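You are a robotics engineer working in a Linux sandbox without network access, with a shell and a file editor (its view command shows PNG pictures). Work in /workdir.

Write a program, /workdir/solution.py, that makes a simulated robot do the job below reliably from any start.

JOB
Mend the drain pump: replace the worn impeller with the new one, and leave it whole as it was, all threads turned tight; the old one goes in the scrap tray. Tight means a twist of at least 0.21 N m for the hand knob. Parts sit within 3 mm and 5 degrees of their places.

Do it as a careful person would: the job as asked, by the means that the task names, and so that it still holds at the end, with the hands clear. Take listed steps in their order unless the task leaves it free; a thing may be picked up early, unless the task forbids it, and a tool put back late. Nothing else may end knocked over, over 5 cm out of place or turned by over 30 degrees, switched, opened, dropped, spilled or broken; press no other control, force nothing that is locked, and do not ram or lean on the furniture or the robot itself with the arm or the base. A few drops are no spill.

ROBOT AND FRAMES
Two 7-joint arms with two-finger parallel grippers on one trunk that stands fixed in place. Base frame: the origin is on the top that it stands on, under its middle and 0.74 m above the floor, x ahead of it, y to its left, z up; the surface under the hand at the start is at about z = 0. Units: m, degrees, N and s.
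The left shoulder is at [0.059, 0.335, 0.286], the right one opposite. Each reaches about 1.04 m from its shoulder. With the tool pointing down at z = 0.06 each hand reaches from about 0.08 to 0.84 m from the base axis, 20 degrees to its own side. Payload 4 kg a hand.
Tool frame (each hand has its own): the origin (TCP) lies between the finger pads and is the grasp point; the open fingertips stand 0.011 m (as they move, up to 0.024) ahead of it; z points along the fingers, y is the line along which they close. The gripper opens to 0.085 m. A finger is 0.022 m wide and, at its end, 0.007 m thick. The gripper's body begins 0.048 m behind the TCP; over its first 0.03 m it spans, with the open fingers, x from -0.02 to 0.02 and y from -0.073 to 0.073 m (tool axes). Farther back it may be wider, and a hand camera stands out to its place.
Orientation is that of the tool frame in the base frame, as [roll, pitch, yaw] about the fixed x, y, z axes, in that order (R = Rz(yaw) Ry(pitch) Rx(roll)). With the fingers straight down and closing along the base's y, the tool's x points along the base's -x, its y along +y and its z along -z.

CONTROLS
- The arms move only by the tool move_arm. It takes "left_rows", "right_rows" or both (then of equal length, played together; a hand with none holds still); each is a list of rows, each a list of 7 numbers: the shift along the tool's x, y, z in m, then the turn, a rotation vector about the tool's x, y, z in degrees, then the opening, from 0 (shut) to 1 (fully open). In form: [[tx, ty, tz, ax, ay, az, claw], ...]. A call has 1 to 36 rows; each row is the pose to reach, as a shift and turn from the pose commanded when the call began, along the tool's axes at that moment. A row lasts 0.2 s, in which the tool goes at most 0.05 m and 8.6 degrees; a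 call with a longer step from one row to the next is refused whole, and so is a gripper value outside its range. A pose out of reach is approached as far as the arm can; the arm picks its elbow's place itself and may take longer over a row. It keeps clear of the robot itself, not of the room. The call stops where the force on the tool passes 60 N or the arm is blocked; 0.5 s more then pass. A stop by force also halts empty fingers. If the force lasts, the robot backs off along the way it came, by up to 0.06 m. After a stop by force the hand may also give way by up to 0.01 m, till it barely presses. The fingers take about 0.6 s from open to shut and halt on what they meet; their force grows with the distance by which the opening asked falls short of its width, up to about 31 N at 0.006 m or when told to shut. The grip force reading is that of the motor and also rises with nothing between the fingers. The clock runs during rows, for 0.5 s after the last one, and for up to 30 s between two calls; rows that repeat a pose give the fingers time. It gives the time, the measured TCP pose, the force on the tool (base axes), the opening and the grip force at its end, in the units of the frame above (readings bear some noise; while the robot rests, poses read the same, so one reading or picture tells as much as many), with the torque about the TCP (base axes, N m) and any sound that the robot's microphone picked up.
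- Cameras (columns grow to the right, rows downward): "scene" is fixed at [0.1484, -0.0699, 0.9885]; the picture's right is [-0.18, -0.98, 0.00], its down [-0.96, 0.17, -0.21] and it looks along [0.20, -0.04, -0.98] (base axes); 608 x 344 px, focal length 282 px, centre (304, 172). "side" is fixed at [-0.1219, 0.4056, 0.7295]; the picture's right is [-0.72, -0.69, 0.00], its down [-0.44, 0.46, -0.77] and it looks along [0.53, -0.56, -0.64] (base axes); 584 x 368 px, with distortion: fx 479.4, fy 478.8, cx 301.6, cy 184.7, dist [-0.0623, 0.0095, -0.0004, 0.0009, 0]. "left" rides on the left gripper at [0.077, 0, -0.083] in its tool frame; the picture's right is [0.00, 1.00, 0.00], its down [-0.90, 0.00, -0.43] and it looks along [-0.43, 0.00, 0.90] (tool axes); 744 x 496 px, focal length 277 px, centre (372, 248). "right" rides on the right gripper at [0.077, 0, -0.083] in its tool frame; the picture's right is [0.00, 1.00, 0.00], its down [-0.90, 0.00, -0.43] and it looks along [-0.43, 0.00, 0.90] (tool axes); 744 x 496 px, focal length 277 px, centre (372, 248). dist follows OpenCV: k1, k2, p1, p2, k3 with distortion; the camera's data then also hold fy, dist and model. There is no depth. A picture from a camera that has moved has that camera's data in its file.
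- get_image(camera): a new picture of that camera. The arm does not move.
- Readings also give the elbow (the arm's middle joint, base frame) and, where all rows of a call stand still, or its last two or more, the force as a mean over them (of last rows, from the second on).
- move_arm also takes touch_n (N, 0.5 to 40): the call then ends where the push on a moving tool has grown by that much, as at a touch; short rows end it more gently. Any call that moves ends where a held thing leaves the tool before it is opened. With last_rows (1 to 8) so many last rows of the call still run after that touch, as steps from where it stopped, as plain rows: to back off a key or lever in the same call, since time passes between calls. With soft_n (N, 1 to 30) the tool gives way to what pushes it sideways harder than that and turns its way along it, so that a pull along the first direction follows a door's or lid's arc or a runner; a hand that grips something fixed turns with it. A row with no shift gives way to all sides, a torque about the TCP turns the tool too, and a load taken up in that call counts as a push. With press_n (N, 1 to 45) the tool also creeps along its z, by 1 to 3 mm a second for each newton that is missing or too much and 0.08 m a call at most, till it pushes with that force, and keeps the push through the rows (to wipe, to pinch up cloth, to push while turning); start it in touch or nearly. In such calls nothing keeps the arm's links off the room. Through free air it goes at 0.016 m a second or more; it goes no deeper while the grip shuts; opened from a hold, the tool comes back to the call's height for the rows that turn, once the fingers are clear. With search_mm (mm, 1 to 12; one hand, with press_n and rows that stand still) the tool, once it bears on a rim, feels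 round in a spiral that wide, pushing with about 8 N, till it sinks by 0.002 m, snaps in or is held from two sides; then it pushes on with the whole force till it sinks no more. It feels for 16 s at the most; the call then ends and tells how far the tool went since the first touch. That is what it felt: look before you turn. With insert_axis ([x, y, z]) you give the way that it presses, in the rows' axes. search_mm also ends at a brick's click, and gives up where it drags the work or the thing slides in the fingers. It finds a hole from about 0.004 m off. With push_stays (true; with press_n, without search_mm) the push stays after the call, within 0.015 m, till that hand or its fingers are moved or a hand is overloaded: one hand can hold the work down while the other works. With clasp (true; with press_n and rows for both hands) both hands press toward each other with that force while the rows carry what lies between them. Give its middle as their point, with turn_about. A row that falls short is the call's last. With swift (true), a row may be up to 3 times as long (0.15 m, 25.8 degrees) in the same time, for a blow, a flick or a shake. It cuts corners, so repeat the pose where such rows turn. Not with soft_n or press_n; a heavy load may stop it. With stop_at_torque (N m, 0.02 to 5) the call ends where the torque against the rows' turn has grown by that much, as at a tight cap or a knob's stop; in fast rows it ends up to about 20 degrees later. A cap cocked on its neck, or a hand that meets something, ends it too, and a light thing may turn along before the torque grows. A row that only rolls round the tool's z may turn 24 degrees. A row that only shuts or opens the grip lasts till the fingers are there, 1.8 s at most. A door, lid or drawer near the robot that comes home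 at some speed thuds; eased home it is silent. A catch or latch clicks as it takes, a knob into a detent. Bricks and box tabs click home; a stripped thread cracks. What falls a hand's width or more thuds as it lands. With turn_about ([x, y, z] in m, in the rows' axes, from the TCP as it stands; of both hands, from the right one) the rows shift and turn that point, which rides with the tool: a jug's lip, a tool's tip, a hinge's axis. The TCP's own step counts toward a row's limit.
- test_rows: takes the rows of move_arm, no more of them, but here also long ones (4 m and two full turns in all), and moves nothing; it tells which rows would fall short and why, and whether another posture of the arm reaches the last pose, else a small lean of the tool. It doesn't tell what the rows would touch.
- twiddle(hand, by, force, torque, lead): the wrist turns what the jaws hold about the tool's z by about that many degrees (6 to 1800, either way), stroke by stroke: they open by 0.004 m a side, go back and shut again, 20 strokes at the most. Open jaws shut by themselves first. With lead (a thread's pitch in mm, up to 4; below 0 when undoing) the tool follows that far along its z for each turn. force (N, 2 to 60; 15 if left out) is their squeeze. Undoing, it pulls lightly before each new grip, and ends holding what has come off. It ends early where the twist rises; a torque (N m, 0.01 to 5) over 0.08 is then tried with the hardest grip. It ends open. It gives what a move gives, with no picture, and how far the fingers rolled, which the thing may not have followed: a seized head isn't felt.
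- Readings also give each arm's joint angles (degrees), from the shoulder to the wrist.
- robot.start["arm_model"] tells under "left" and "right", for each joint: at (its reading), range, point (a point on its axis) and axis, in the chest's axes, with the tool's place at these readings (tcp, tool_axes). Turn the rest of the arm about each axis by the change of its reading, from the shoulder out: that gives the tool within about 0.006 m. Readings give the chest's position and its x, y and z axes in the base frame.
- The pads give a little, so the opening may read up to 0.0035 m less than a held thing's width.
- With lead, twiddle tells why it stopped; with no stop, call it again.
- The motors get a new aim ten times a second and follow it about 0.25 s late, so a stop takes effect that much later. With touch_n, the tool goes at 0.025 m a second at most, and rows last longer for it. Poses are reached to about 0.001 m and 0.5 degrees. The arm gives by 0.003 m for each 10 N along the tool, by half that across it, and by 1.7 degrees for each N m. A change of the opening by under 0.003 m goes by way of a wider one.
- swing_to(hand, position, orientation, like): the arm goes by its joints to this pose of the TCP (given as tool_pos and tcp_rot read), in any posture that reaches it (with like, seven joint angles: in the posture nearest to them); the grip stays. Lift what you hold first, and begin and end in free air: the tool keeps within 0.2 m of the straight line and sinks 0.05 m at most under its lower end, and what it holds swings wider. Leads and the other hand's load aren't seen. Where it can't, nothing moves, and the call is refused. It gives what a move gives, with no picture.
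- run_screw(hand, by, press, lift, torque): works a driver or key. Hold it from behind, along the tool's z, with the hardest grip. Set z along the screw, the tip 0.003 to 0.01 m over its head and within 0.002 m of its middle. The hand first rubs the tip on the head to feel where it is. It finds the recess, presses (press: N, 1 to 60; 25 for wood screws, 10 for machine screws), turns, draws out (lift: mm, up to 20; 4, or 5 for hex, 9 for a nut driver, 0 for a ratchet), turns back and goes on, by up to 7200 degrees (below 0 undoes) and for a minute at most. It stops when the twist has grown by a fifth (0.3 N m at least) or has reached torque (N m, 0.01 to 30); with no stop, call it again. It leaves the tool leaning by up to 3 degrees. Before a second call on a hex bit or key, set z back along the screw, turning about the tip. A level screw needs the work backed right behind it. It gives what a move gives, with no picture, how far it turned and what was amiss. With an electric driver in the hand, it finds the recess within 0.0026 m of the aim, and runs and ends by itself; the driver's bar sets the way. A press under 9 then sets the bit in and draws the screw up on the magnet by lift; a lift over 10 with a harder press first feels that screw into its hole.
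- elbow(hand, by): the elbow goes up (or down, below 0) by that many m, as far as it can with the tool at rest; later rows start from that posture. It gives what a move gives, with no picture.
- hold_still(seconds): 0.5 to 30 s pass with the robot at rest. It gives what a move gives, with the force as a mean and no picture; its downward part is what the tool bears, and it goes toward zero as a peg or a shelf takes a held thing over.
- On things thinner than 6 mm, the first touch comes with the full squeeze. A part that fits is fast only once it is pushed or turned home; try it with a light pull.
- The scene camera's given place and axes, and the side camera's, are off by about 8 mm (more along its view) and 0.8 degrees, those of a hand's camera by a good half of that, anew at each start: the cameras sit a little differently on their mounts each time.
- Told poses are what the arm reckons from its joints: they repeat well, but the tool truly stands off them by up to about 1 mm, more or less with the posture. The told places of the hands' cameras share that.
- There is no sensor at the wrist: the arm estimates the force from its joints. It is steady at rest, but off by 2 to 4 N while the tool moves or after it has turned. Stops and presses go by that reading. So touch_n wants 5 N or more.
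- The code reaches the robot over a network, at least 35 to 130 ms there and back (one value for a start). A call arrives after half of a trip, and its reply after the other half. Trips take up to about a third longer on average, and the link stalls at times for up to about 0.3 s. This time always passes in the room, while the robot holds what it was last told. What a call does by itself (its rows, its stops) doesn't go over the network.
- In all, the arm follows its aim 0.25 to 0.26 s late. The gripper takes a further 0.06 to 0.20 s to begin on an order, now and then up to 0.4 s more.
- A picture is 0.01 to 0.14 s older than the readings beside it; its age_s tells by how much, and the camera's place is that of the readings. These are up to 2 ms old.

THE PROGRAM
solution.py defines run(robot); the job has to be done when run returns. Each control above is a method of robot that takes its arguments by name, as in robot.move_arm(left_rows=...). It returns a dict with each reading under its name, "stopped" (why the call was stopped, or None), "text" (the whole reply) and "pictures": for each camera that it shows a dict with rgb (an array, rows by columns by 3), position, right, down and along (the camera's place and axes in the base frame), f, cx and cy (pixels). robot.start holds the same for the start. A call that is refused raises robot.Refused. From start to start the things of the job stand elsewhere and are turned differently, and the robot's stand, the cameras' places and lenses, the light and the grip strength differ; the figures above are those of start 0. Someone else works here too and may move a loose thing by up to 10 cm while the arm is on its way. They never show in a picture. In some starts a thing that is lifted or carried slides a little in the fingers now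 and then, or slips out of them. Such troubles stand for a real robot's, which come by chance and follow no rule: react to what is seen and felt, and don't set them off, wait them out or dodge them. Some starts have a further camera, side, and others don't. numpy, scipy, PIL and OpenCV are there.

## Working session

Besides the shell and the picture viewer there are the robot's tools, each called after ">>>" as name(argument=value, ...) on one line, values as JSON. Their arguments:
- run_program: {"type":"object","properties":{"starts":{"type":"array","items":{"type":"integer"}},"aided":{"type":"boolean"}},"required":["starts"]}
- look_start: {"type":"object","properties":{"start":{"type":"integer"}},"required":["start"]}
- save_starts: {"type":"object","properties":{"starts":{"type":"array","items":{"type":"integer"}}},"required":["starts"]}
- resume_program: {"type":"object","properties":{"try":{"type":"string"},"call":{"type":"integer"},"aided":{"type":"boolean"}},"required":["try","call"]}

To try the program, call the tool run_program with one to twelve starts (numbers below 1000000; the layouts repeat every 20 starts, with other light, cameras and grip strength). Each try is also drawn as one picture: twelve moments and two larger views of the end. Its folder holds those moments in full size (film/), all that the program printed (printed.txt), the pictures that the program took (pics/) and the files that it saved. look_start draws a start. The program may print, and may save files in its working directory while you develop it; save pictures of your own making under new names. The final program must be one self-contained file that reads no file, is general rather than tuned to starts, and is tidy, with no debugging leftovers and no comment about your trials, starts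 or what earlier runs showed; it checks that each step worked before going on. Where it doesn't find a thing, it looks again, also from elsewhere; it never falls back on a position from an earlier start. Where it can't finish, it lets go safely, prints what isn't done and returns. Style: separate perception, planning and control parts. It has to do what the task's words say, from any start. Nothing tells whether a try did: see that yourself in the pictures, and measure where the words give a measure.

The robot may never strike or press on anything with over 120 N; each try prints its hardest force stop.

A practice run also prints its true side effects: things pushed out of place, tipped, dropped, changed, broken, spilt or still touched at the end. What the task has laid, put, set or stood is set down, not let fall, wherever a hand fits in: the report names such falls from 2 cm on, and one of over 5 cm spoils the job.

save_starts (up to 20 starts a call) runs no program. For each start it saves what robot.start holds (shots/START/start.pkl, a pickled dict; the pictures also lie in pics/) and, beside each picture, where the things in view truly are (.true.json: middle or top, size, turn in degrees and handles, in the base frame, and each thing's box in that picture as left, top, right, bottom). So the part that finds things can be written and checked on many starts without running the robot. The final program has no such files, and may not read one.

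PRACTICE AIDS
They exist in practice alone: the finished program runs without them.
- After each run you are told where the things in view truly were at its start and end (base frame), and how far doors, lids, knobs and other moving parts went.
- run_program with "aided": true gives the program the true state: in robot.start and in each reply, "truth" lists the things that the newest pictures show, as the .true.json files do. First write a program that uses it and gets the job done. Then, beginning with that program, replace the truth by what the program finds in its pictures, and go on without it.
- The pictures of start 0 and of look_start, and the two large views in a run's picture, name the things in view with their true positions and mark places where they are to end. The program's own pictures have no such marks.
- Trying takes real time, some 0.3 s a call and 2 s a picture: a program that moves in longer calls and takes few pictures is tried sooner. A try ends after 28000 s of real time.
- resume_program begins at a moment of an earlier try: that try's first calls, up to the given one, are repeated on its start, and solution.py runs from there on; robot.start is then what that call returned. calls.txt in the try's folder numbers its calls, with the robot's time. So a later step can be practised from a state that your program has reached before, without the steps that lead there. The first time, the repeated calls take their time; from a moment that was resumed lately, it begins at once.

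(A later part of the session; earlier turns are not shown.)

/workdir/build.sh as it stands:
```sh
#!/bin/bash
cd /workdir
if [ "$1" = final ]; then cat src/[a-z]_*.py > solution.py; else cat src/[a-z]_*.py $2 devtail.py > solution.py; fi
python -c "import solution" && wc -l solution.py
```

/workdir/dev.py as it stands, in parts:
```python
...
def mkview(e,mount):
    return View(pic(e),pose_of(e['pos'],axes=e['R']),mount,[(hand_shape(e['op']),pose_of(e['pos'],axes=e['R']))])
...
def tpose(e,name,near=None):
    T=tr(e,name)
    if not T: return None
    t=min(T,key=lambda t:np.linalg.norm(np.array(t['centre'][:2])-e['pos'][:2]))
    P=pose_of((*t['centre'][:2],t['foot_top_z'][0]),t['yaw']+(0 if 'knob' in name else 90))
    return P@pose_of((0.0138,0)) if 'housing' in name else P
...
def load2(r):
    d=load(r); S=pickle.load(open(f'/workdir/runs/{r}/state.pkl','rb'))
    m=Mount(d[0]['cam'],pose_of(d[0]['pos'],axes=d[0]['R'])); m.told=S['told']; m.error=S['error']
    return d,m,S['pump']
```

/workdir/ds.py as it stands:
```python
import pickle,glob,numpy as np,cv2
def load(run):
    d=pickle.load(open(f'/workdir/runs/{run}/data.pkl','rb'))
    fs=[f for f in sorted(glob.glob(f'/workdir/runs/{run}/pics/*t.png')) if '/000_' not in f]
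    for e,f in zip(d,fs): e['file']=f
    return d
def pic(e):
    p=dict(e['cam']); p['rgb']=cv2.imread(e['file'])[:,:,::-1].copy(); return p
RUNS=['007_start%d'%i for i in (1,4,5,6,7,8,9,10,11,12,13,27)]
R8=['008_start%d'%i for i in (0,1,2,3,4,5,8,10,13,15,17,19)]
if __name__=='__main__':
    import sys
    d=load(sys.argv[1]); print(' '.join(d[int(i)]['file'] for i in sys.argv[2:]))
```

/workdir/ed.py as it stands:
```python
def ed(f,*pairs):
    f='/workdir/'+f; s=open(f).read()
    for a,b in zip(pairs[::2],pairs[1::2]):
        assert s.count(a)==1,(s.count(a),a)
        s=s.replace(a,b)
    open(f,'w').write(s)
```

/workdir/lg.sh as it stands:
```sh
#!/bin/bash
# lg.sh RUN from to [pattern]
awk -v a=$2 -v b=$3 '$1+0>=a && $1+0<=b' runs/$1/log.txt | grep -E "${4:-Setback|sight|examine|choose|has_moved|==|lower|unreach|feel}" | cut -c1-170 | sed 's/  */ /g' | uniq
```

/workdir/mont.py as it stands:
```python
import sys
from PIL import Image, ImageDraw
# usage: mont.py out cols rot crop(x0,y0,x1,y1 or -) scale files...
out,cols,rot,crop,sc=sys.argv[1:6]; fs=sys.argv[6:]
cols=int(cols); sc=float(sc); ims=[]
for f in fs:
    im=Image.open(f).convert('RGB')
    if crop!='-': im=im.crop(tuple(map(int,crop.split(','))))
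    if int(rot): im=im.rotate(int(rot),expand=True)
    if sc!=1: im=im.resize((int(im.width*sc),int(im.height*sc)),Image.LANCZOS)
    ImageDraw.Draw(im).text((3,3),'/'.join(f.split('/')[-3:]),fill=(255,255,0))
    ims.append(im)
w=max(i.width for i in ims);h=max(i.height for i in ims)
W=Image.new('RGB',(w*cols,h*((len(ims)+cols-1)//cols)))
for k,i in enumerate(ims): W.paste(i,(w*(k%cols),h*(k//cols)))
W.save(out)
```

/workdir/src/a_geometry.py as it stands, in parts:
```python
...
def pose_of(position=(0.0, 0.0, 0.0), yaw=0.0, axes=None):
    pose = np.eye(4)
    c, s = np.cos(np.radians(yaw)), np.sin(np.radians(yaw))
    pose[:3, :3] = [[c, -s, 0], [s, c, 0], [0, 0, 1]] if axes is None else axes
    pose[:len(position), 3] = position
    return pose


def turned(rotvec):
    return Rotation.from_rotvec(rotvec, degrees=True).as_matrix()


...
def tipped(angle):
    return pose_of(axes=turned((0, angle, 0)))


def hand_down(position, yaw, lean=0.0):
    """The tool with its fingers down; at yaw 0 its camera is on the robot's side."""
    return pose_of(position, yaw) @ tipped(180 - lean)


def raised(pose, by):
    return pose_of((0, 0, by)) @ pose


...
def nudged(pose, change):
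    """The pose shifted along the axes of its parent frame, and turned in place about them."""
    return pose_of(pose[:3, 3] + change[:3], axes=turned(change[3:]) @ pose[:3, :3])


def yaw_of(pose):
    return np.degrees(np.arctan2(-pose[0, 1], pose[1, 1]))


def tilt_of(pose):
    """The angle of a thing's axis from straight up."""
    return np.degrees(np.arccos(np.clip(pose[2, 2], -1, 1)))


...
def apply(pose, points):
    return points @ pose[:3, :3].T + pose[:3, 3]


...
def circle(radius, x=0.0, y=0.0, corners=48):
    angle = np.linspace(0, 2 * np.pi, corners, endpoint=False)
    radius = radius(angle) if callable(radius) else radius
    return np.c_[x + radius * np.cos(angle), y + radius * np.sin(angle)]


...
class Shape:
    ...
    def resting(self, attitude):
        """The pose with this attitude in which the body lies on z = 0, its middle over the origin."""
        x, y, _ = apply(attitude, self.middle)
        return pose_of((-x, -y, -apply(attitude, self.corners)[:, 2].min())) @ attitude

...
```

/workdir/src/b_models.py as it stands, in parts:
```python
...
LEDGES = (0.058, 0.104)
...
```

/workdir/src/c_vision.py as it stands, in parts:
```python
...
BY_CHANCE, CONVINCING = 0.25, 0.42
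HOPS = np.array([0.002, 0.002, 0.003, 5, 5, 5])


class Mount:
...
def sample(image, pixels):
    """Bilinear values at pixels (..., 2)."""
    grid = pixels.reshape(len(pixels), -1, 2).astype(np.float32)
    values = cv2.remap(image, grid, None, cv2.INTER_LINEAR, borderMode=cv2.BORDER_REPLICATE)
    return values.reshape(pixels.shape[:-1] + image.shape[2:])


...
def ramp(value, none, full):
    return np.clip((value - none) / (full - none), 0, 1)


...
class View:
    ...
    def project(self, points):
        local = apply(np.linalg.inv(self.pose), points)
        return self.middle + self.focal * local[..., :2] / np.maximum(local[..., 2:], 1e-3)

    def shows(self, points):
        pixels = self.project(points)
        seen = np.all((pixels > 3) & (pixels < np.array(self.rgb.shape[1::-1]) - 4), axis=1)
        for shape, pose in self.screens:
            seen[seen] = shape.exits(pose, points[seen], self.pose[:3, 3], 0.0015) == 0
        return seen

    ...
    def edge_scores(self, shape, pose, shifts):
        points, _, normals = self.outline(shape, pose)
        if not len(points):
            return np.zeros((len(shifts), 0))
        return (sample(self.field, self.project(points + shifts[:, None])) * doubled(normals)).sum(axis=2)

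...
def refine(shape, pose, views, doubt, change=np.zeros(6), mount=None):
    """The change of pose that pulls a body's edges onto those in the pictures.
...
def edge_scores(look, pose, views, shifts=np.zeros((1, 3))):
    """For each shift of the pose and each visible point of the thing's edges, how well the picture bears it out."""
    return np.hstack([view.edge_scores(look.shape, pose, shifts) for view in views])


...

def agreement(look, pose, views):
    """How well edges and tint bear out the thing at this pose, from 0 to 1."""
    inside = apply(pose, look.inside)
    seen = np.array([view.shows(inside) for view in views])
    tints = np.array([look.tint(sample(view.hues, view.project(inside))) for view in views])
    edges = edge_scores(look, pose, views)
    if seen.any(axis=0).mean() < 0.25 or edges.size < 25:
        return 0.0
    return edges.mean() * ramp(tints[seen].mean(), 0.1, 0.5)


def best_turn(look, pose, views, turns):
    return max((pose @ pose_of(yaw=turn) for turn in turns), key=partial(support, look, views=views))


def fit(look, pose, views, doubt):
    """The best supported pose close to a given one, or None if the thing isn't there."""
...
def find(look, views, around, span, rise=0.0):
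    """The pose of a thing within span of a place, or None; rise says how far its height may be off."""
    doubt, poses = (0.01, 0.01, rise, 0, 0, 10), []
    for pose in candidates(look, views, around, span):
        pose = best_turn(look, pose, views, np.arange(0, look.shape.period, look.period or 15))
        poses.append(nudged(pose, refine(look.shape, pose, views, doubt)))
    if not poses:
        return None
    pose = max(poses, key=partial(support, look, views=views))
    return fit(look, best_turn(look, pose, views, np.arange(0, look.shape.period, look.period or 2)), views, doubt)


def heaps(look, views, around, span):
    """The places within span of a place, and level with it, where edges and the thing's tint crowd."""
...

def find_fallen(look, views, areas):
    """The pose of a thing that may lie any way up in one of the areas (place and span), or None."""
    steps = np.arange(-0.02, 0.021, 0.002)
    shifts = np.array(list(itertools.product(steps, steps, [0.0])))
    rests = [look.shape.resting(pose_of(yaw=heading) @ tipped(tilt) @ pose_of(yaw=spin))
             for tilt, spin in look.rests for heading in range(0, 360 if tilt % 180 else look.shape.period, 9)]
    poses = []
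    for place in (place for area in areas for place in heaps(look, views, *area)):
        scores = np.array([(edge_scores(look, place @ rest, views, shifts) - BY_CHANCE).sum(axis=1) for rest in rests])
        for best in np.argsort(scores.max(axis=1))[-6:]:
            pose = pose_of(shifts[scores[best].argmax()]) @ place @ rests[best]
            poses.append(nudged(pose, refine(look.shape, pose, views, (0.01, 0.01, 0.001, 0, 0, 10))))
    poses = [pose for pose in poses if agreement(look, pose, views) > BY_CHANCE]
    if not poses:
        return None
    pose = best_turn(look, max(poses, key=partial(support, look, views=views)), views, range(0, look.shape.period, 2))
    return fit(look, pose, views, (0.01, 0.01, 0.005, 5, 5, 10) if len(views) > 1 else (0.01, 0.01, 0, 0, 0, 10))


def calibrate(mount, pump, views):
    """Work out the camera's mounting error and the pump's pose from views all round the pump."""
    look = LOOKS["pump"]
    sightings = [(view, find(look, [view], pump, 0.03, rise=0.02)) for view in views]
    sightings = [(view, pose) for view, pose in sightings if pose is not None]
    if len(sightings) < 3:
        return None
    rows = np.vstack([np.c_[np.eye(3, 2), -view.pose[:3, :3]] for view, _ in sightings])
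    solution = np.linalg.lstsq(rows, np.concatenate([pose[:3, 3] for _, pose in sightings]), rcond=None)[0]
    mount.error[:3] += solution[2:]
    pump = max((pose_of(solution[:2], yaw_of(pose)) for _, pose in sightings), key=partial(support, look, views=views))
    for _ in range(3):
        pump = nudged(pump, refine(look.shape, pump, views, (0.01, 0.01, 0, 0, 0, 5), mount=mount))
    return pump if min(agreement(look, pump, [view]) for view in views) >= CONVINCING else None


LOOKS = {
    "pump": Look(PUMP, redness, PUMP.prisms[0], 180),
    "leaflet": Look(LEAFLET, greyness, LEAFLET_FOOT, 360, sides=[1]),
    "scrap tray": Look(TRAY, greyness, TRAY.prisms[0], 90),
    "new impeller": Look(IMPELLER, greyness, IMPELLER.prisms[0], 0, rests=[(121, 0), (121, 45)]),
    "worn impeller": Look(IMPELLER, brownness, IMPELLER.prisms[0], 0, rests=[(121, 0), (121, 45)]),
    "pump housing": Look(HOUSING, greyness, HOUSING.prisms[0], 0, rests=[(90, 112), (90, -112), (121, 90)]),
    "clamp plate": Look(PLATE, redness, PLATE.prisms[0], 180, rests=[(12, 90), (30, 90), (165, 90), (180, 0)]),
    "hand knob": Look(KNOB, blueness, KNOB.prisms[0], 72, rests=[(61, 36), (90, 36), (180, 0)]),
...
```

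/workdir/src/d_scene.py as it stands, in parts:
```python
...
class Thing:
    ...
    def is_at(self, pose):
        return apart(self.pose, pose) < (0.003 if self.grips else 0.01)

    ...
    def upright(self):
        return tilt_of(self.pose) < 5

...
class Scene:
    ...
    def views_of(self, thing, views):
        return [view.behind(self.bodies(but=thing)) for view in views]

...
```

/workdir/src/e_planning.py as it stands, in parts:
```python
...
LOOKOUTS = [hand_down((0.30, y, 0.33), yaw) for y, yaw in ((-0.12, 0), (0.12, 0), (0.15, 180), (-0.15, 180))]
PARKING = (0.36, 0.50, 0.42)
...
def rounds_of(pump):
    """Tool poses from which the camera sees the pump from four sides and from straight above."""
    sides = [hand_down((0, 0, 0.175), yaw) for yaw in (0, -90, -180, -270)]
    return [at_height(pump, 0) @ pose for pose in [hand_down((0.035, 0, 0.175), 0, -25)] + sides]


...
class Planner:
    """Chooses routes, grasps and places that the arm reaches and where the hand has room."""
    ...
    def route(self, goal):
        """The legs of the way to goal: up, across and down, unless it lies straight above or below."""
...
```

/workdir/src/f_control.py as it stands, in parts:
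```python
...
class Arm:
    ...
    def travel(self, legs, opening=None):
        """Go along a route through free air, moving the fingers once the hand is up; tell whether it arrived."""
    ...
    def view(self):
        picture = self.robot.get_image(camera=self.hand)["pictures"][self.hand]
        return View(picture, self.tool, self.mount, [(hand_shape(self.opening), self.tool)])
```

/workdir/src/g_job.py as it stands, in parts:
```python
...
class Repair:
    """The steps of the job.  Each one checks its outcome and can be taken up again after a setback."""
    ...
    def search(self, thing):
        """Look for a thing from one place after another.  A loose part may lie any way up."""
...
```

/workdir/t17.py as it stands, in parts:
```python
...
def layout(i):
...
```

View /workdir/runs/017_start123/film.png

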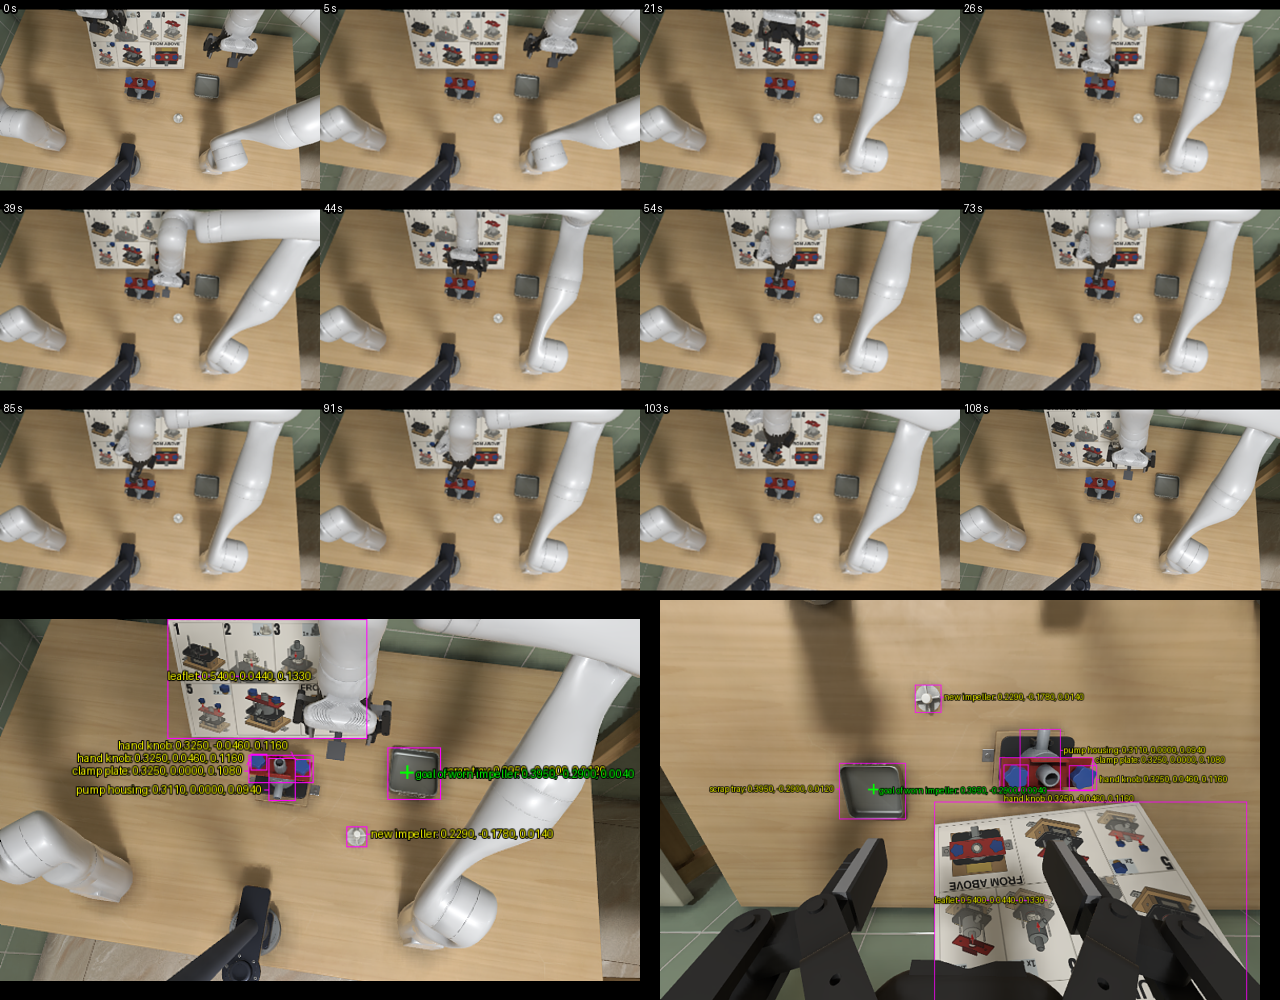

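```bash
cd /workdir && cat > e10.py <<'EOF'


def steps(self):
    a = self.arm; R = a.robot
    def show(tag): builtins.print(tag, np.round(a.reply['right_joint angles']).astype(int).tolist(), np.round(a.reply['right_elbow'], 2).tolist(), a.is_at(a.aim, .003, 1.5), [x[:120] for x in a.reply['text'].split('\n') if not x.startswith(('left', 'right', 'chest', 't:'))])
    def go(t, tag): r = a.travel(self.planner.route(t)); show('%s %s' % (tag, r))
    def f():
        self.idle.travel(Planner(self.scene, self.idle).route(self.idle.upright(PARKING, self.idle.wrist)))
        show('start'); go(LOOKOUTS[0], 'look')
        a.reply = R.elbow(hand='right', by=0.3); show('elbow')
        pump = pose_of((0.325, 0))
        for t in rounds_of(pump): go(t, 'round')
        for p in ((0.2, -0.15), (0.23, 0.27), (0.45, -0.3), (0.3, 0.1)): go(a.upright((*p, 0.2), 0), str(p))
        for yaw in (35, 80, 125, 170):
            for lean in (45, -45, 0):
                go(hand_down((0.33, -0.02, 0.2), yaw + 90, lean), 'yaw %d lean %d' % (yaw + 90, lean))
            a.reply = R.elbow(hand='right', by=0.3); show('elbow')
        a.reply = R.swing_to(hand='right', position=[0.3, -0.12, 0.33], orientation=[180, 0, 40], like=[40, 0, 0, 90, 0, 90, 0]); a.aim = a.tool; show('swing')
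    yield 'x', f
Repair.steps = steps
ATTEMPTS = 1
EOF
./build.sh dev e10.py
```

```text
1525 solution.py
```

>>> run_program(starts=[123], aided=true)

```text
start 123: the program ran to its end; ended at 129 s after 81 calls; force stops 0; side effects: none; picture: runs/019_start123/film.png
truly, at the start (base frame, m): new impeller middle [0.229, -0.178, 0.014], turned 99.0 degrees; pump housing middle [0.311, 0.0, 0.094], turned -90.0 degrees; clamp plate middle [0.325, 0.0, 0.108], turned -90.0 degrees; hand knob middle [0.325, 0.046, 0.116], turned -90.0 degrees; hand knob middle [0.325, -0.046, 0.116], turned -90.0 degrees; bomba scrap top [0.395, -0.29, 0.004], turned -90.0 degrees; leaflet middle [0.54, 0.044, 0.133], turned -82.0 degrees; scrap tray middle [0.395, -0.29, 0.012], turned -90.0 degrees
truly, at the end (base frame, m): new impeller middle [0.229, -0.178, 0.014], turned 99.0 degrees; pump housing middle [0.311, 0.0, 0.094], turned -90.0 degrees; clamp plate middle [0.325, 0.0, 0.108], turned -90.0 degrees; hand knob middle [0.325, 0.046, 0.116], turned -90.0 degrees; hand knob middle [0.325, -0.046, 0.116], turned -90.0 degrees; bomba scrap top [0.395, -0.29, 0.004], turned -90.0 degrees; leaflet middle [0.54, 0.044, 0.133], turned -82.0 degrees; scrap tray middle [0.395, -0.29, 0.012], turned -90.0 degrees
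start [113, -32, 68, 103, 30, 90, 131] [0.16, -0.53, 0.64] True []
look True [140, -16, 83, 102, 16, 80, 120] [0.15, -0.39, 0.69] True []
elbow [138, -11, 86, 102, 12, 79, 126] [0.12, -0.37, 0.7] True []
round False [177, -49, 92, 74, 28, 101, 103] [0.37, -0.34, 0.57] True []
round False [177, -49, 92, 74, 28, 101, 103] [0.37, -0.34, 0.57] True []
round False [175, -36, 94, 93, 36, 81, 20] [0.3, -0.34, 0.63] True []
round False [175, -39, 91, 95, 40, 81, 9] [0.32, -0.34, 0.62] True []
round False [176, -39, 92, 96, 41, 80, 0] [0.32, -0.34, 0.62] True []
(0.2, -0.15) True [142, -22, 72, 133, 25, 57, -34] [0.19, -0.42, 0.68] True []
(0.23, 0.27) True [86, 50, 29, 53, -22, 82, 12] [0.09, -0.01, 0.56] True []
(0.45, -0.3) True [44, 25, 56, 107, -23, 61, 25] [0.2, -0.21, 0.67] True []
(0.3, 0.1) True [83, 33, 36, 88, -20, 66, 18] [0.09, -0.1, 0.64] True []
yaw 125 lean 45 True [51, 36, 50, 110, -62, 88, -28] [0.22, -0.14, 0.62] True []
yaw 125 lean -45 True [105, 49, 56, 91, 3, 74, -111] [-0.02, -0.02, 0.56] True []
yaw 125 lean 0 True [81, 24, 45, 104, -20, 60, -83] [0.1, -0.16, 0.67] True []
elbow [75, 22, 36, 104, -16, 59, -88] [0.11, -0.17, 0.67] True []
yaw 170 lean 45 True [33, 44, 8, 79, -30, 96, -28] [0.31, -0.17, 0.59] True []
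yaw 170 lean -45 True [118, 30, 51, 122, 37, 38, -112] [-0.03, -0.14, 0.65] True []
yaw 170 lean 0 True [61, 20, 17, 103, -7, 57, -52] [0.14, -0.2, 0.68] True []
elbow [61, 20, 17, 103, -7, 57, -52] [0.14, -0.2, 0.68] True []
yaw 215 lean 45 True [45, 53, 3, 60, -8, 112, -8] [0.3, -0.1, 0.54] True []
yaw 215 lean -45 True [10, 22, -67, 144, 110, 46, -133] [0.21, -0.31, 0.68] True []
yaw 215 lean 0 True [4, 42, -75, 101, 43, 72, -55] [0.34, -0.32, 0.6] True []
elbow [32, 22, -23, 102, 10, 58, -23] [0.2, -0.25, 0.68] True []
yaw 260 lean 45 True [48, 53, -24, 64, 27, 111, 8] [0.28, -0.08, 0.54] True []
yaw 260 lean -45 True [-32, 35, -74, 136, -10, 1, 61] [0.26, -0.46, 0.64] True []
yaw 260 lean 0 True [25, 24, -32, 102, 14, 59, 17] [0.21, -0.26, 0.67] True []
elbow [34, 22, -19, 102, 8, 58, 23] [0.19, -0.25, 0.68] True []
swing [36, 2, -5, 101, 0, 78, -1] [0.07, -0.33, 0.71] True []
 128.6 The pump is mended.
```

```bash
cd /workdir && python - <<'EOF'
import pickle,numpy as np,glob
for f in sorted(glob.glob('shots/*/start.pkl'),key=lambda f:int(f.split('/')[1])):
    s=pickle.load(open(f,'rb'))
    print(f.split('/')[1],*[(np.round(s[h+'_joint angles']).astype(int).tolist(),np.round(s[h+'_tool_pos'],2).tolist()) for h in('right','left')])
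m=s['arm_model']['left']; print(np.round(m['axis'],2).tolist())
EOF
cat top.py t20.py; sed -n 1,60p dev.py
```

```text
0 ([-38, 30, -75, 82, 28, 89, 145], [0.47, -0.28, 0.34]) ([-12, 22, -55, 84, 18, 83, 137], [0.43, 0.15, 0.33])
1 ([19, 23, -22, 73, 8, 86, 140], [0.45, -0.08, 0.34]) ([-35, 23, -53, 82, 18, 84, 162], [0.48, 0.33, 0.33])
2 ([21, 10, -20, 85, 4, 86, 139], [0.36, -0.1, 0.37]) ([114, -23, 75, 95, 22, 91, 140], [0.37, 0.27, 0.38])
3 ([-40, 32, -77, 88, 32, 85, 142], [0.47, -0.28, 0.31]) ([16, 13, -27, 89, 6, 80, 136], [0.36, 0.09, 0.33])
4 ([15, 7, -23, 83, 3, 90, 142], [0.36, -0.12, 0.39]) ([27, 0, -2, 93, 0, 87, 151], [0.33, 0.18, 0.38])
5 ([48, 21, 1, 72, 0, 87, 133], [0.38, 0.01, 0.35]) ([18, 11, 52, 95, -9, 78, -145], [0.4, 0.48, 0.32])
6 ([40, 18, -6, 85, 2, 77, 135], [0.37, -0.03, 0.31]) ([25, 14, 60, 92, -12, 82, -144], [0.41, 0.47, 0.34])
7 ([4, 22, -35, 86, 13, 76, 140], [0.44, -0.13, 0.29]) ([-34, 24, -65, 79, 22, 90, 151], [0.47, 0.28, 0.36])
8 ([36, 11, -4, 79, 1, 90, 140], [0.37, -0.08, 0.39]) ([75, -7, 43, 95, 5, 91, 147], [0.32, 0.2, 0.4])
9 ([45, 20, -1, 83, 0, 77, 134], [0.38, -0.01, 0.3]) ([18, 13, 47, 81, -10, 90, -152], [0.44, 0.45, 0.39])
10 ([38, 18, -7, 87, 2, 75, 135], [0.37, -0.04, 0.3]) ([-3, 10, 26, 98, -4, 73, -150], [0.4, 0.48, 0.3])
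11 ([-6, 19, -44, 85, 13, 82, 142], [0.43, -0.15, 0.33]) ([27, 0, -2, 91, 0, 89, 151], [0.33, 0.18, 0.39])
12 ([15, 10, -26, 86, 4, 85, 139], [0.36, -0.11, 0.36]) ([26, -1, -2, 95, 0, 87, 152], [0.33, 0.19, 0.38])
13 ([-25, 17, -61, 85, 15, 86, 144], [0.41, -0.2, 0.36]) ([12, 6, -25, 84, 3, 90, 143], [0.35, 0.13, 0.4])
14 ([30, 26, -12, 62, 5, 92, 140], [0.46, -0.03, 0.37]) ([79, -9, 45, 96, 6, 90, 146], [0.31, 0.21, 0.4])
15 ([41, 31, 0, 55, 0, 94, 139], [0.46, 0.02, 0.36]) ([17, 14, 44, 82, -10, 88, -154], [0.45, 0.44, 0.37])
16 ([4, 19, -33, 79, 10, 85, 143], [0.44, -0.13, 0.35]) ([119, -33, 68, 97, 31, 96, 129], [0.37, 0.27, 0.37])
17 ([-26, 32, -66, 82, 29, 85, 141], [0.49, -0.23, 0.31]) ([-4, 14, -32, 93, 8, 75, 151], [0.42, 0.19, 0.3])
18 ([41, 14, 0, 75, 0, 91, 139], [0.37, -0.05, 0.39]) ([126, -40, 84, 97, 40, 88, 135], [0.44, 0.31, 0.3])
19 ([43, 19, -2, 81, 1, 80, 134], [0.38, -0.01, 0.32]) ([13, 10, 42, 82, -7, 90, -152], [0.42, 0.46, 0.39])
[[0.0, 0.0, -1.0], [0.23, 0.97, 0.0], [0.17, -0.04, 0.98], [-0.47, 0.88, 0.12], [0.88, 0.47, 0.01], [-0.47, 0.88, -0.0], [0.0, 0.0, -1.0]]
from dev import *
import os
def cases():
    out=[]
    for r in sorted(os.listdir('runs')):
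        if not r.startswith('013'): continue
        d,m,pump=load2(r)
        for i,e in enumerate(d):
            if e['tag'].endswith('trial/view_from'):
                T=[t for t in e['truth'] if t.get('tilt',0)>40 and np.linalg.norm(t['centre'][:2]-e['pos'][:2])<.004]
                if T: out.append((r,i,e,m,pump,T[0]))
    return out
if __name__=='__main__':
    C=cases(); ims=[]; print(len(C))
    C.sort(key=lambda c:(c[5]['name'],c[5]['tilt']))
    for r,i,e,m,pump,t in C[::2]:
        v=mkview(e,m); u=v.project(np.array([t['centre']]))[0].astype(int); h=26 if 'knob' in t['name'] else 34 if 'imp' in t['name'] else 70
        im=cv2.resize(v.rgb.astype(np.uint8)[u[1]-h:u[1]+h,u[0]-h:u[0]+h],(170,170),interpolation=cv2.INTER_CUBIC)
        cv2.putText(im,'%s/%d t%d'%(r[9:],i,t['tilt']),(2,12),0,.45,(0,255,0)); ims.append(im)
    sheet(ims,'v/m1.png',10)
from top import *
from t17 import layout
import time,itertools
C=cases(); G=[list(g) for k,g in itertools.groupby(C,key=lambda c:(c[0],c[5]['centre']))]; ims=[]
G.sort(key=lambda g:g[0][5]['name'])
def rep(L,P,t,V): return 'none' if P is None else 'd%.0f t%.0f a%.2f'%(1000*np.linalg.norm((apply(P,L.shape.middle+([-.0138,0,0] if 'hous' in t['name'] else 0))-t['centre'])),tilt_of(P),agreement(L,P,V))
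for g in G[int(sys.argv[1])::2]:
    r,i,e,m,pump,t=g[0]; sc=layout(int(r[9:])); d=load(r); L=LOOKS[t['name']]
    if len(sys.argv)>2 and sys.argv[2] not in t['name']: continue
    order=['hand knob','clamp plate','pump housing','worn impeller','new impeller']
    for th in sc.things[2:]:
        if order.index(th.name)<=order.index(t['name']): th.pose=None
    for o in e['truth']:
        if o['name']=='hand knob' and o is not t: sc.columns.append((Shape([Prism(circle(.017,corners=8),-.014,.014)]),pose_of(o['centre'])))
    V=sc.views_of(None,[mkview(c[2],m) for c in g]); W=sc.views_of(None,[mkview(d[i-1],m)]); t0=time.time()
    P1=find_fallen(L,W,[(TABLE_MIDDLE,TABLE_SPAN),(raised(pump,.058),.07)]); t1=time.time()
    P=find_fallen(L,V,[(pose_of(t['centre'][:2]),.035)])
    print(r[4:],i,t['name'],t['tilt'],t['centre'],'| single',rep(L,P1,t,W),'| multi',len(V),rep(L,P,t,V),'%.0f %.0f'%(t1-t0,time.time()-t1),flush=True)
import sys,glob,numpy as np,cv2
from ds import *
for f in sorted(glob.glob('/workdir/src/[a-z]_*.py')): exec(compile(open(f).read(),f,'exec'))
np.set_printoptions(precision=2,suppress=True,linewidth=200)
def mkview(e,mount):
    return View(pic(e),pose_of(e['pos'],axes=e['R']),mount,[(hand_shape(e['op']),pose_of(e['pos'],axes=e['R']))])
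def tr(e,name): return [t for t in e['truth'] if t['name']==name]
def draw(view,items,box=None,sc=4):
    im=view.rgb.astype(np.uint8)
    P=[view.outline(s,p)[1] for s,p in items]
    if box is None:
        A=np.vstack(P); lo=np.maximum(A.min(0)-12,0).astype(int); hi=np.minimum(A.max(0)+12,im.shape[1::-1]).astype(int)
    else: lo,hi=np.array(box[:2]),np.array(box[2:])
    if sc>50: sc=sc/max(hi-lo)
    im=cv2.resize(im[lo[1]:hi[1],lo[0]:hi[0]],None,fx=sc,fy=sc,interpolation=cv2.INTER_CUBIC)
    for p in P:
        for u in (p-lo+0.5)*sc-0.5: cv2.circle(im,tuple(np.round(u).astype(int)),1,(0,255,0),-1)
    return im
def sheet(ims,out,cols=3):
    h=max(i.shape[0] for i in ims); w=max(i.shape[1] for i in ims)
    W=np.zeros((h*((len(ims)+cols-1)//cols),w*cols,3),np.uint8)
    for k,i in enumerate(ims): W[h*(k//cols):h*(k//cols)+i.shape[0],w*(k%cols):w*(k%cols)+i.shape[1]]=i
    cv2.imwrite(out,W[:,:,::-1])
def calib(d):
    m=Mount(d[1]['cam'],pose_of(d[1]['pos'],axes=d[1]['R'])); V=[mkview(e,m) for e in d[2:7]]
    c=tr(d[2],'clamp plate')[0]['centre']; P=pose_of(c[:2])
    m.error[:3]=E0.get(d[0]['file'].split('/')[3][4:],np.zeros(3))
    P=refine(PUMP,P,V,[.01,.01,0,0,0,5],m,reaches=(20,20,16,16,12,12,8,8,6,6,4,4,3,2,2,1.5,1.5))
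    return m,V,P,c
E0={}
def mount(r,d):
    m=Mount(d[1]['cam'],pose_of(d[1]['pos'],axes=d[1]['R'])); m.error=pickle.load(open('/workdir/mounts.pkl','rb'))[r]; return m
def tpose(e,name,near=None):
    T=tr(e,name)
    if not T: return None
    t=min(T,key=lambda t:np.linalg.norm(np.array(t['centre'][:2])-e['pos'][:2]))
    P=pose_of((*t['centre'][:2],t['foot_top_z'][0]),t['yaw']+(0 if 'knob' in name else 90))
    return P@pose_of((0.0138,0)) if 'housing' in name else P
def anypose(d,name):
    for e in d:
        P=tpose(e,name)
        if P is not None: return P@pose_of((-0.0965,0)) if name=='leaflet' else P
def load2(r):
    d=load(r); S=pickle.load(open(f'/workdir/runs/{r}/state.pkl','rb'))
    m=Mount(d[0]['cam'],pose_of(d[0]['pos'],axes=d[0]['R'])); m.told=S['told']; m.error=S['error']
    return d,m,S['pump']
```

```bash
cd /workdir && ./lg.sh 016_start4 655 696 'travel|choose \(|unreach|feel' | cut -c1-150; ./lg.sh 016_start6 597 598 'choose|unreach' | cut -c1-170;  python mont.py v/m1.png 4 0 222,130,522,400 1.1 $(python ds.py 016_start2 25) $(python ds.py 016_start4 49) $(python ds.py 016_start6 38) $(python ds.py 016_start7 25) $(python ds.py 016_start9 32) $(python ds.py 016_start10 28) $(python ds.py 016_start12 33) $(python ds.py 016_start13 44)
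```

```text
 655.8 travel 5 [ 242.4 -138.1 119.7] [179.9, -0.2, 166.4] F [1.8, 0.3, -1.6] op 0.0852 q7 107.1
 655.8 unreachable right hand would fall short: row 5 (row 5: joint 4 at its end (1 is at the shoulder); short by 0.128 m and 0.0 degrees; no clear po
 655.8 choose (229.8 -152.7 34.8 y-130.0 t180) pic 50 0.1s
 687.4 travel 3 [ 242.3 -138.4 200.6] [179.8, -0.1, 166.4] F [2.8, -1.1, -2.1] op 0.0852 q7 117.9
 691.0 travel 15 [ 229.2 -152.6 199.2] [179.7, -0.4, 49.8] F [-0.6, 0.4, -0.1] op 0.0404 q7 3.1
 693.4 travel 6 [ 229.8 -152.7 65.1] [179.9, -0.6, 50.1] F [-2.0, 1.0, -1.3] op 0.0416 q7 -17.8
 694.7 feel 7 [ 229.3 -152. 58.9] [179.9, -0.9, 50.1] F [-0.1, -1.1, 0.3] op 0.0396 q7 -19.0 stopped in row 4 (right hand): the force on the tool chan
 597.2 choose None pic 39 0.0s
 597.2 unreachable right hand would fall short: row 6, 7 (row 6: joint 6, 7 at its end (1 is at the shoulder); short by 0.003 m and 75.0 degrees; another posture of th
 597.2 choose None pic 39 0.2s
 597.2 unreachable right hand would fall short: row 7, 8 (row 7: joint 6, 7 at its end (1 is at the shoulder); short by 0.003 m and 86.0 degrees; another posture of th
 597.2 choose None pic 39 0.2s
 597.2 choose None pic 39 0.0s
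```

View /workdir/v/m1.png

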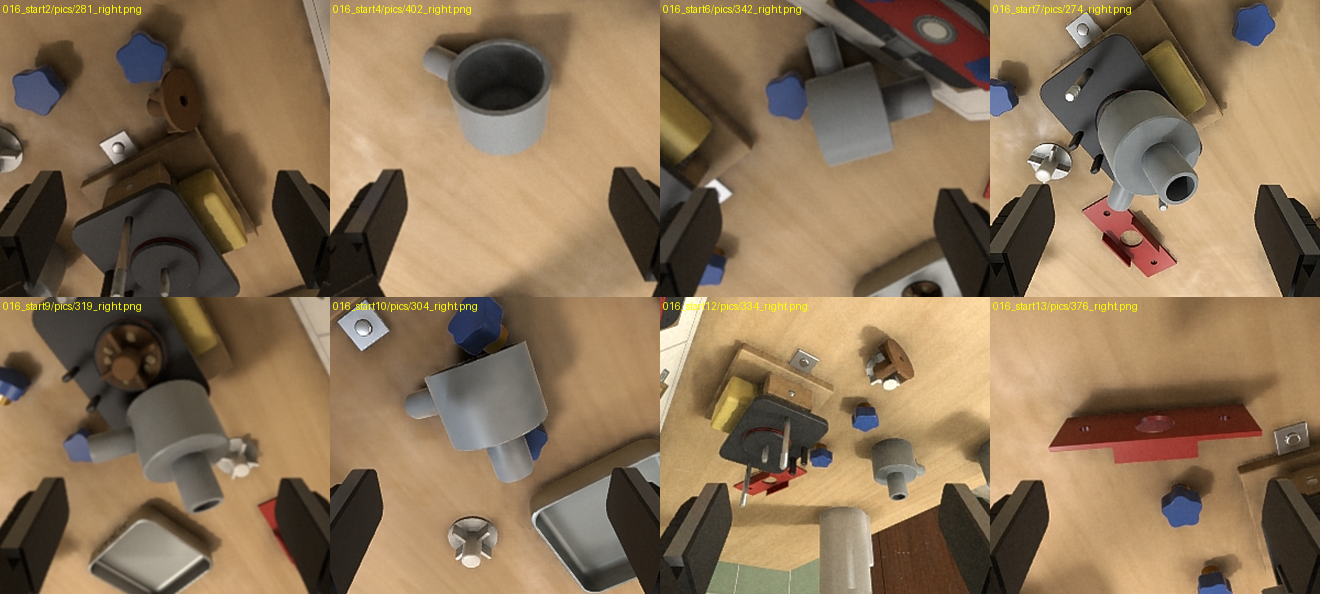

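```bash
cd /workdir && cp -r src src_018 && python - <<'EOF'
from ed import ed
s=open('src/c_vision.py').read()
a=s.index('def find_fallen('); b=s.index('def calibrate(')
s=s[:a]+'''def best_shift(look, pose, views, shifts):
    """The highest support that one of the shifts gives the pose, and the pose so shifted."""
    scores = (edge_scores(look, pose, views, shifts) - BY_CHANCE).sum(axis=1)
    return scores.max(), pose_of(shifts[scores.argmax()]) @ pose


def tumble(look, pose, views):
    """The best supported pose that tipping and shifting lead to, step by step, from a given one."""
    shifts = np.array(list(itertools.product(np.arange(-0.01, 0.011, 0.002), repeat=3)))
    middle = pose_of(look.shape.middle)
    for angle in (30, 20, 20, 10):
        rivals = [pose]
        for x, y in [(0, 0), *circle(angle, corners=8)]:
            rival = pose @ middle @ pose_of(axes=turned((x, y, 0))) @ np.linalg.inv(middle)
            rival = best_shift(look, rival, views, shifts)[1]
            rivals.append(nudged(rival, refine(look.shape, rival, views, ANY_WAY)))
        pose = best_turn(look, likeliest(look, rivals, views), views, range(0, look.shape.period, 6))
    return pose


def find_fallen(look, views, areas):
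    """The pose of a thing that may lie any way up in one of the areas (place and span), or None."""
    steps = np.arange(-0.02, 0.021, 0.002)
    shifts = np.array(list(itertools.product(steps, steps, [0.0])))
    rests = [look.shape.resting(pose_of(yaw=heading) @ tipped(tilt) @ pose_of(yaw=spin))
             for tilt, spin in look.rests for heading in range(0, 360 if tilt % 180 else look.shape.period, 9)]
    poses = []
    for place in (place for area in areas for place in heaps(look, views, *area)):
        ranked = sorted((best_shift(look, place @ rest, views, shifts) for rest in rests), key=lambda entry: entry[0])
        rivals = [nudged(pose, refine(look.shape, pose, views, ANY_WAY)) for _, pose in ranked[-6:]]
        poses.append(likeliest(look, rivals, views))
    poses.sort(key=partial(tinted_support, look, views=views))
    poses = [fit(look, tumble(look, pose, views), views, ANY_WAY) for pose in poses[-3:]]
    return likeliest(look, [pose for pose in poses if pose is not None], views)


'''+s[b:]
open('src/c_vision.py','w').write(s)
ed('src/c_vision.py', "HOPS = np.array([0.002, 0.002, 0.003, 5, 5, 5])\n", "HOPS = np.array([0.002, 0.002, 0.003, 5, 5, 5])\nANY_WAY = (0.01, 0.01, 0.005, 10, 10, 10)\n",
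'''def agreement(look, pose, views):
    """How well edges and tint bear out the thing at this pose, from 0 to 1."""
    inside = apply(pose, look.inside)
    seen = np.array([view.shows(inside) for view in views])
    tints = np.array([look.tint(sample(view.hues, view.project(inside))) for view in views])
    edges = edge_scores(look, pose, views)
    if seen.any(axis=0).mean() < 0.25 or edges.size < 25:
        return 0.0
    return edges.mean() * ramp(tints[seen].mean(), 0.1, 0.5)
''', '''def tint_match(look, pose, views):
    """How well the thing's tint is seen where it would be at this pose, from 0 to 1."""
    inside = apply(pose, look.inside)
    seen = np.array([view.shows(inside) for view in views])
    tints = np.array([look.tint(sample(view.hues, view.project(inside))) for view in views])
    return ramp(tints[seen].mean(), 0.1, 0.5) if seen.any(axis=0).mean() >= 0.25 else 0.0


def tinted_support(look, pose, views):
    return (edge_scores(look, pose, views) * tint_match(look, pose, views) - BY_CHANCE).sum()


def agreement(look, pose, views):
    """How well edges and tint bear out the thing at this pose, from 0 to 1."""
    edges = edge_scores(look, pose, views)
    return edges.mean() * tint_match(look, pose, views) if edges.size >= 25 else 0.0


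def likeliest(look, poses, views):
    return max(poses, key=partial(support, look, views=views), default=None)
''',
"    return max((pose @ pose_of(yaw=turn) for turn in turns), key=partial(support, look, views=views))",
"    return likeliest(look, [pose @ pose_of(yaw=turn) for turn in turns], views)",
"    pose = max(poses, key=partial(support, look, views=views))\n    return fit(", "    pose = likeliest(look, poses, views)\n    return fit(",
"    pump = max((pose_of(solution[:2], yaw_of(pose)) for _, pose in sightings), key=partial(support, look, views=views))",
"    pump = likeliest(look, [pose_of(solution[:2], yaw_of(pose)) for _, pose in sightings], views)",
"rests=[(12, 90), (30, 90), (165, 90), (180, 0)]", "rests=[(20, 90), (45, 0), (90, 0), (170, 90)]")
EOF
cat > t21.py <<'EOF'
from dev import *
from t17 import layout
import os,time,re
def cases(pats):
    out=[]
    for r in sorted(os.listdir('runs')):
        if r[:3] not in pats: continue
        d,m,pump=load2(r); best={}
        for l in open(f'runs/{r}/log.txt'):
            k=re.search(r'examine (\w+ \w+) .* tilt (\d+).* pic (\d+)',l)
            if not k or int(k[2])<5: continue
            i=int(k[3]); T=[t for t in d[i]['truth'] if t['name']==k[1] and t['tilt']==int(k[2])][0]
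            dist=np.linalg.norm(T['centre'][:2]-d[i]['pos'][:2]); key=(k[1],round(int(k[2])/4))
            if dist<.13 and dist<best.get(key,[9])[0]: best[key]=(dist,r,i,T)
        out+=best.values()
    return out
def setup(r,i,T):
    d,m,pump=load2(r); sc=layout(int(r[9:])%20)
    for th in sc.things[2:]: th.pose=None
    seen={}
    for e in d[i-2:i+1]:
        for o in e['truth']: seen[o['name'],tuple(np.round(o['centre'],2))]=o
    for o in seen.values():
        th=[t for t in sc.things[2:] if t.name==o['name'] and t.pose is None]
        if th and o['tilt']<5: th[0].pose=tpose(dict(truth=[o],pos=np.zeros(3)),o['name'])
    return sc,sc.views_of(None,[mkview(e,m) for e in d[i-2:i+1]]),pose_of(d[i]['pos'][:2])
if __name__=='__main__':
  ims=[]
  for dist,r,i,T in cases(sys.argv[2].split(','))[int(sys.argv[1])::2]:
    if len(sys.argv)>3 and not re.search(sys.argv[3],r+' '+T['name']): continue
    sc,V,c=setup(r,i,T); L=LOOKS[T['name']]; t0=time.time()
    P=find_fallen(L,V,[(c,0.15)]+[(raised(sc.pump,l),.08) for l in LEDGES])
    print(r,i,T['name'],T['tilt'],'off%.0f'%(dist*1000),'none' if P is None else 'd%.0f t%.0f a%.2f'%(1000*np.linalg.norm((apply(P,L.shape.middle+([-.0138,0,0] if 'hous' in T['name'] else 0))-T['centre'])),tilt_of(P),agreement(L,P,V)),'%.0fs'%(time.time()-t0),flush=True)
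EOF
export OMP_NUM_THREADS=1 OPENBLAS_NUM_THREADS=1; (timeout 570 python t21.py 0 014,016 > o0.txt 2>&1 &  timeout 570 python t21.py 1 014,016 > o1.txt 2>&1; wait); sort o0.txt o1.txt
```

```text
                                                       ~^^^^^^^^^^
                                                       ~^^^^^^^^^^
           ~~~~~^^^^^^^
           ~~~~~^^^^^^^
    for o in e['truth']: seen[o['name'],tuple(np.round(o['centre'],2))]=o
    for o in e['truth']: seen[o['name'],tuple(np.round(o['centre'],2))]=o
    sc,V,c=setup(r,i,T); L=LOOKS[T['name']]; t0=time.time()
    sc,V,c=setup(r,i,T); L=LOOKS[T['name']]; t0=time.time()
  File "/workdir/t21.py", line 22, in setup
  File "/workdir/t21.py", line 22, in setup
  File "/workdir/t21.py", line 31, in <module>
  File "/workdir/t21.py", line 31, in <module>
KeyError: 'centre'
KeyError: 'centre'
Traceback (most recent call last):
Traceback (most recent call last):
```

```bash
cd /workdir && sed -i "s/for o in e\['truth'\]: seen/for o in [o for o in e['truth'] if 'centre' in o]: seen/" t21.py; cat > p21.sh <<'EOF'
export OMP_NUM_THREADS=1 OPENBLAS_NUM_THREADS=1; (timeout 575 python t21.py 0 "$@" > o0.txt 2>&1 &  timeout 575 python t21.py 1 "$@" > o1.txt 2>&1; wait); sort -k3,4 o0.txt o1.txt
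EOF
bash p21.sh 014,016
```

```text
014_start5 36 clamp plate 38 off6 d1 t38 a0.78 57s
016_start10 18 clamp plate 165 off12 d1 t165 a0.84 42s
016_start12 18 clamp plate 11 off3 d11 t169 a0.71 80s
016_start13 73 clamp plate 90 off2 d1 t90 a0.81 67s
014_start1 72 hand knob 180 off1 d2 t172 a0.61 21s
016_start0 15 hand knob 90 off2 d1 t91 a0.78 7s
016_start11 10 hand knob 180 off0 d1 t177 a0.80 7s
016_start11 16 hand knob 90 off6 d1 t90 a0.73 23s
016_start9 14 hand knob 180 off4 d1 t176 a0.76 20s
016_start9 20 hand knob 90 off9 d1 t90 a0.79 15s
016_start10 29 pump housing 80 off13 d1 t80 a0.74 96s
016_start10 43 pump housing 90 off12 d1 t90 a0.80 60s
016_start4 54 pump housing 120 off11 d1 t120 a0.71 91s
016_start6 51 pump housing 90 off12 d1 t91 a0.67 107s
016_start7 68 pump housing 22 off8 d1 t22 a0.80 129s
016_start9 79 pump housing 36 off9 none 129s
014_start8 35 worn impeller 82 off23 none 55s
016_start12 31 worn impeller 121 off1 d0 t121 a0.75 54s
016_start2 26 worn impeller 121 off1 d1 t121 a0.58 55s
```

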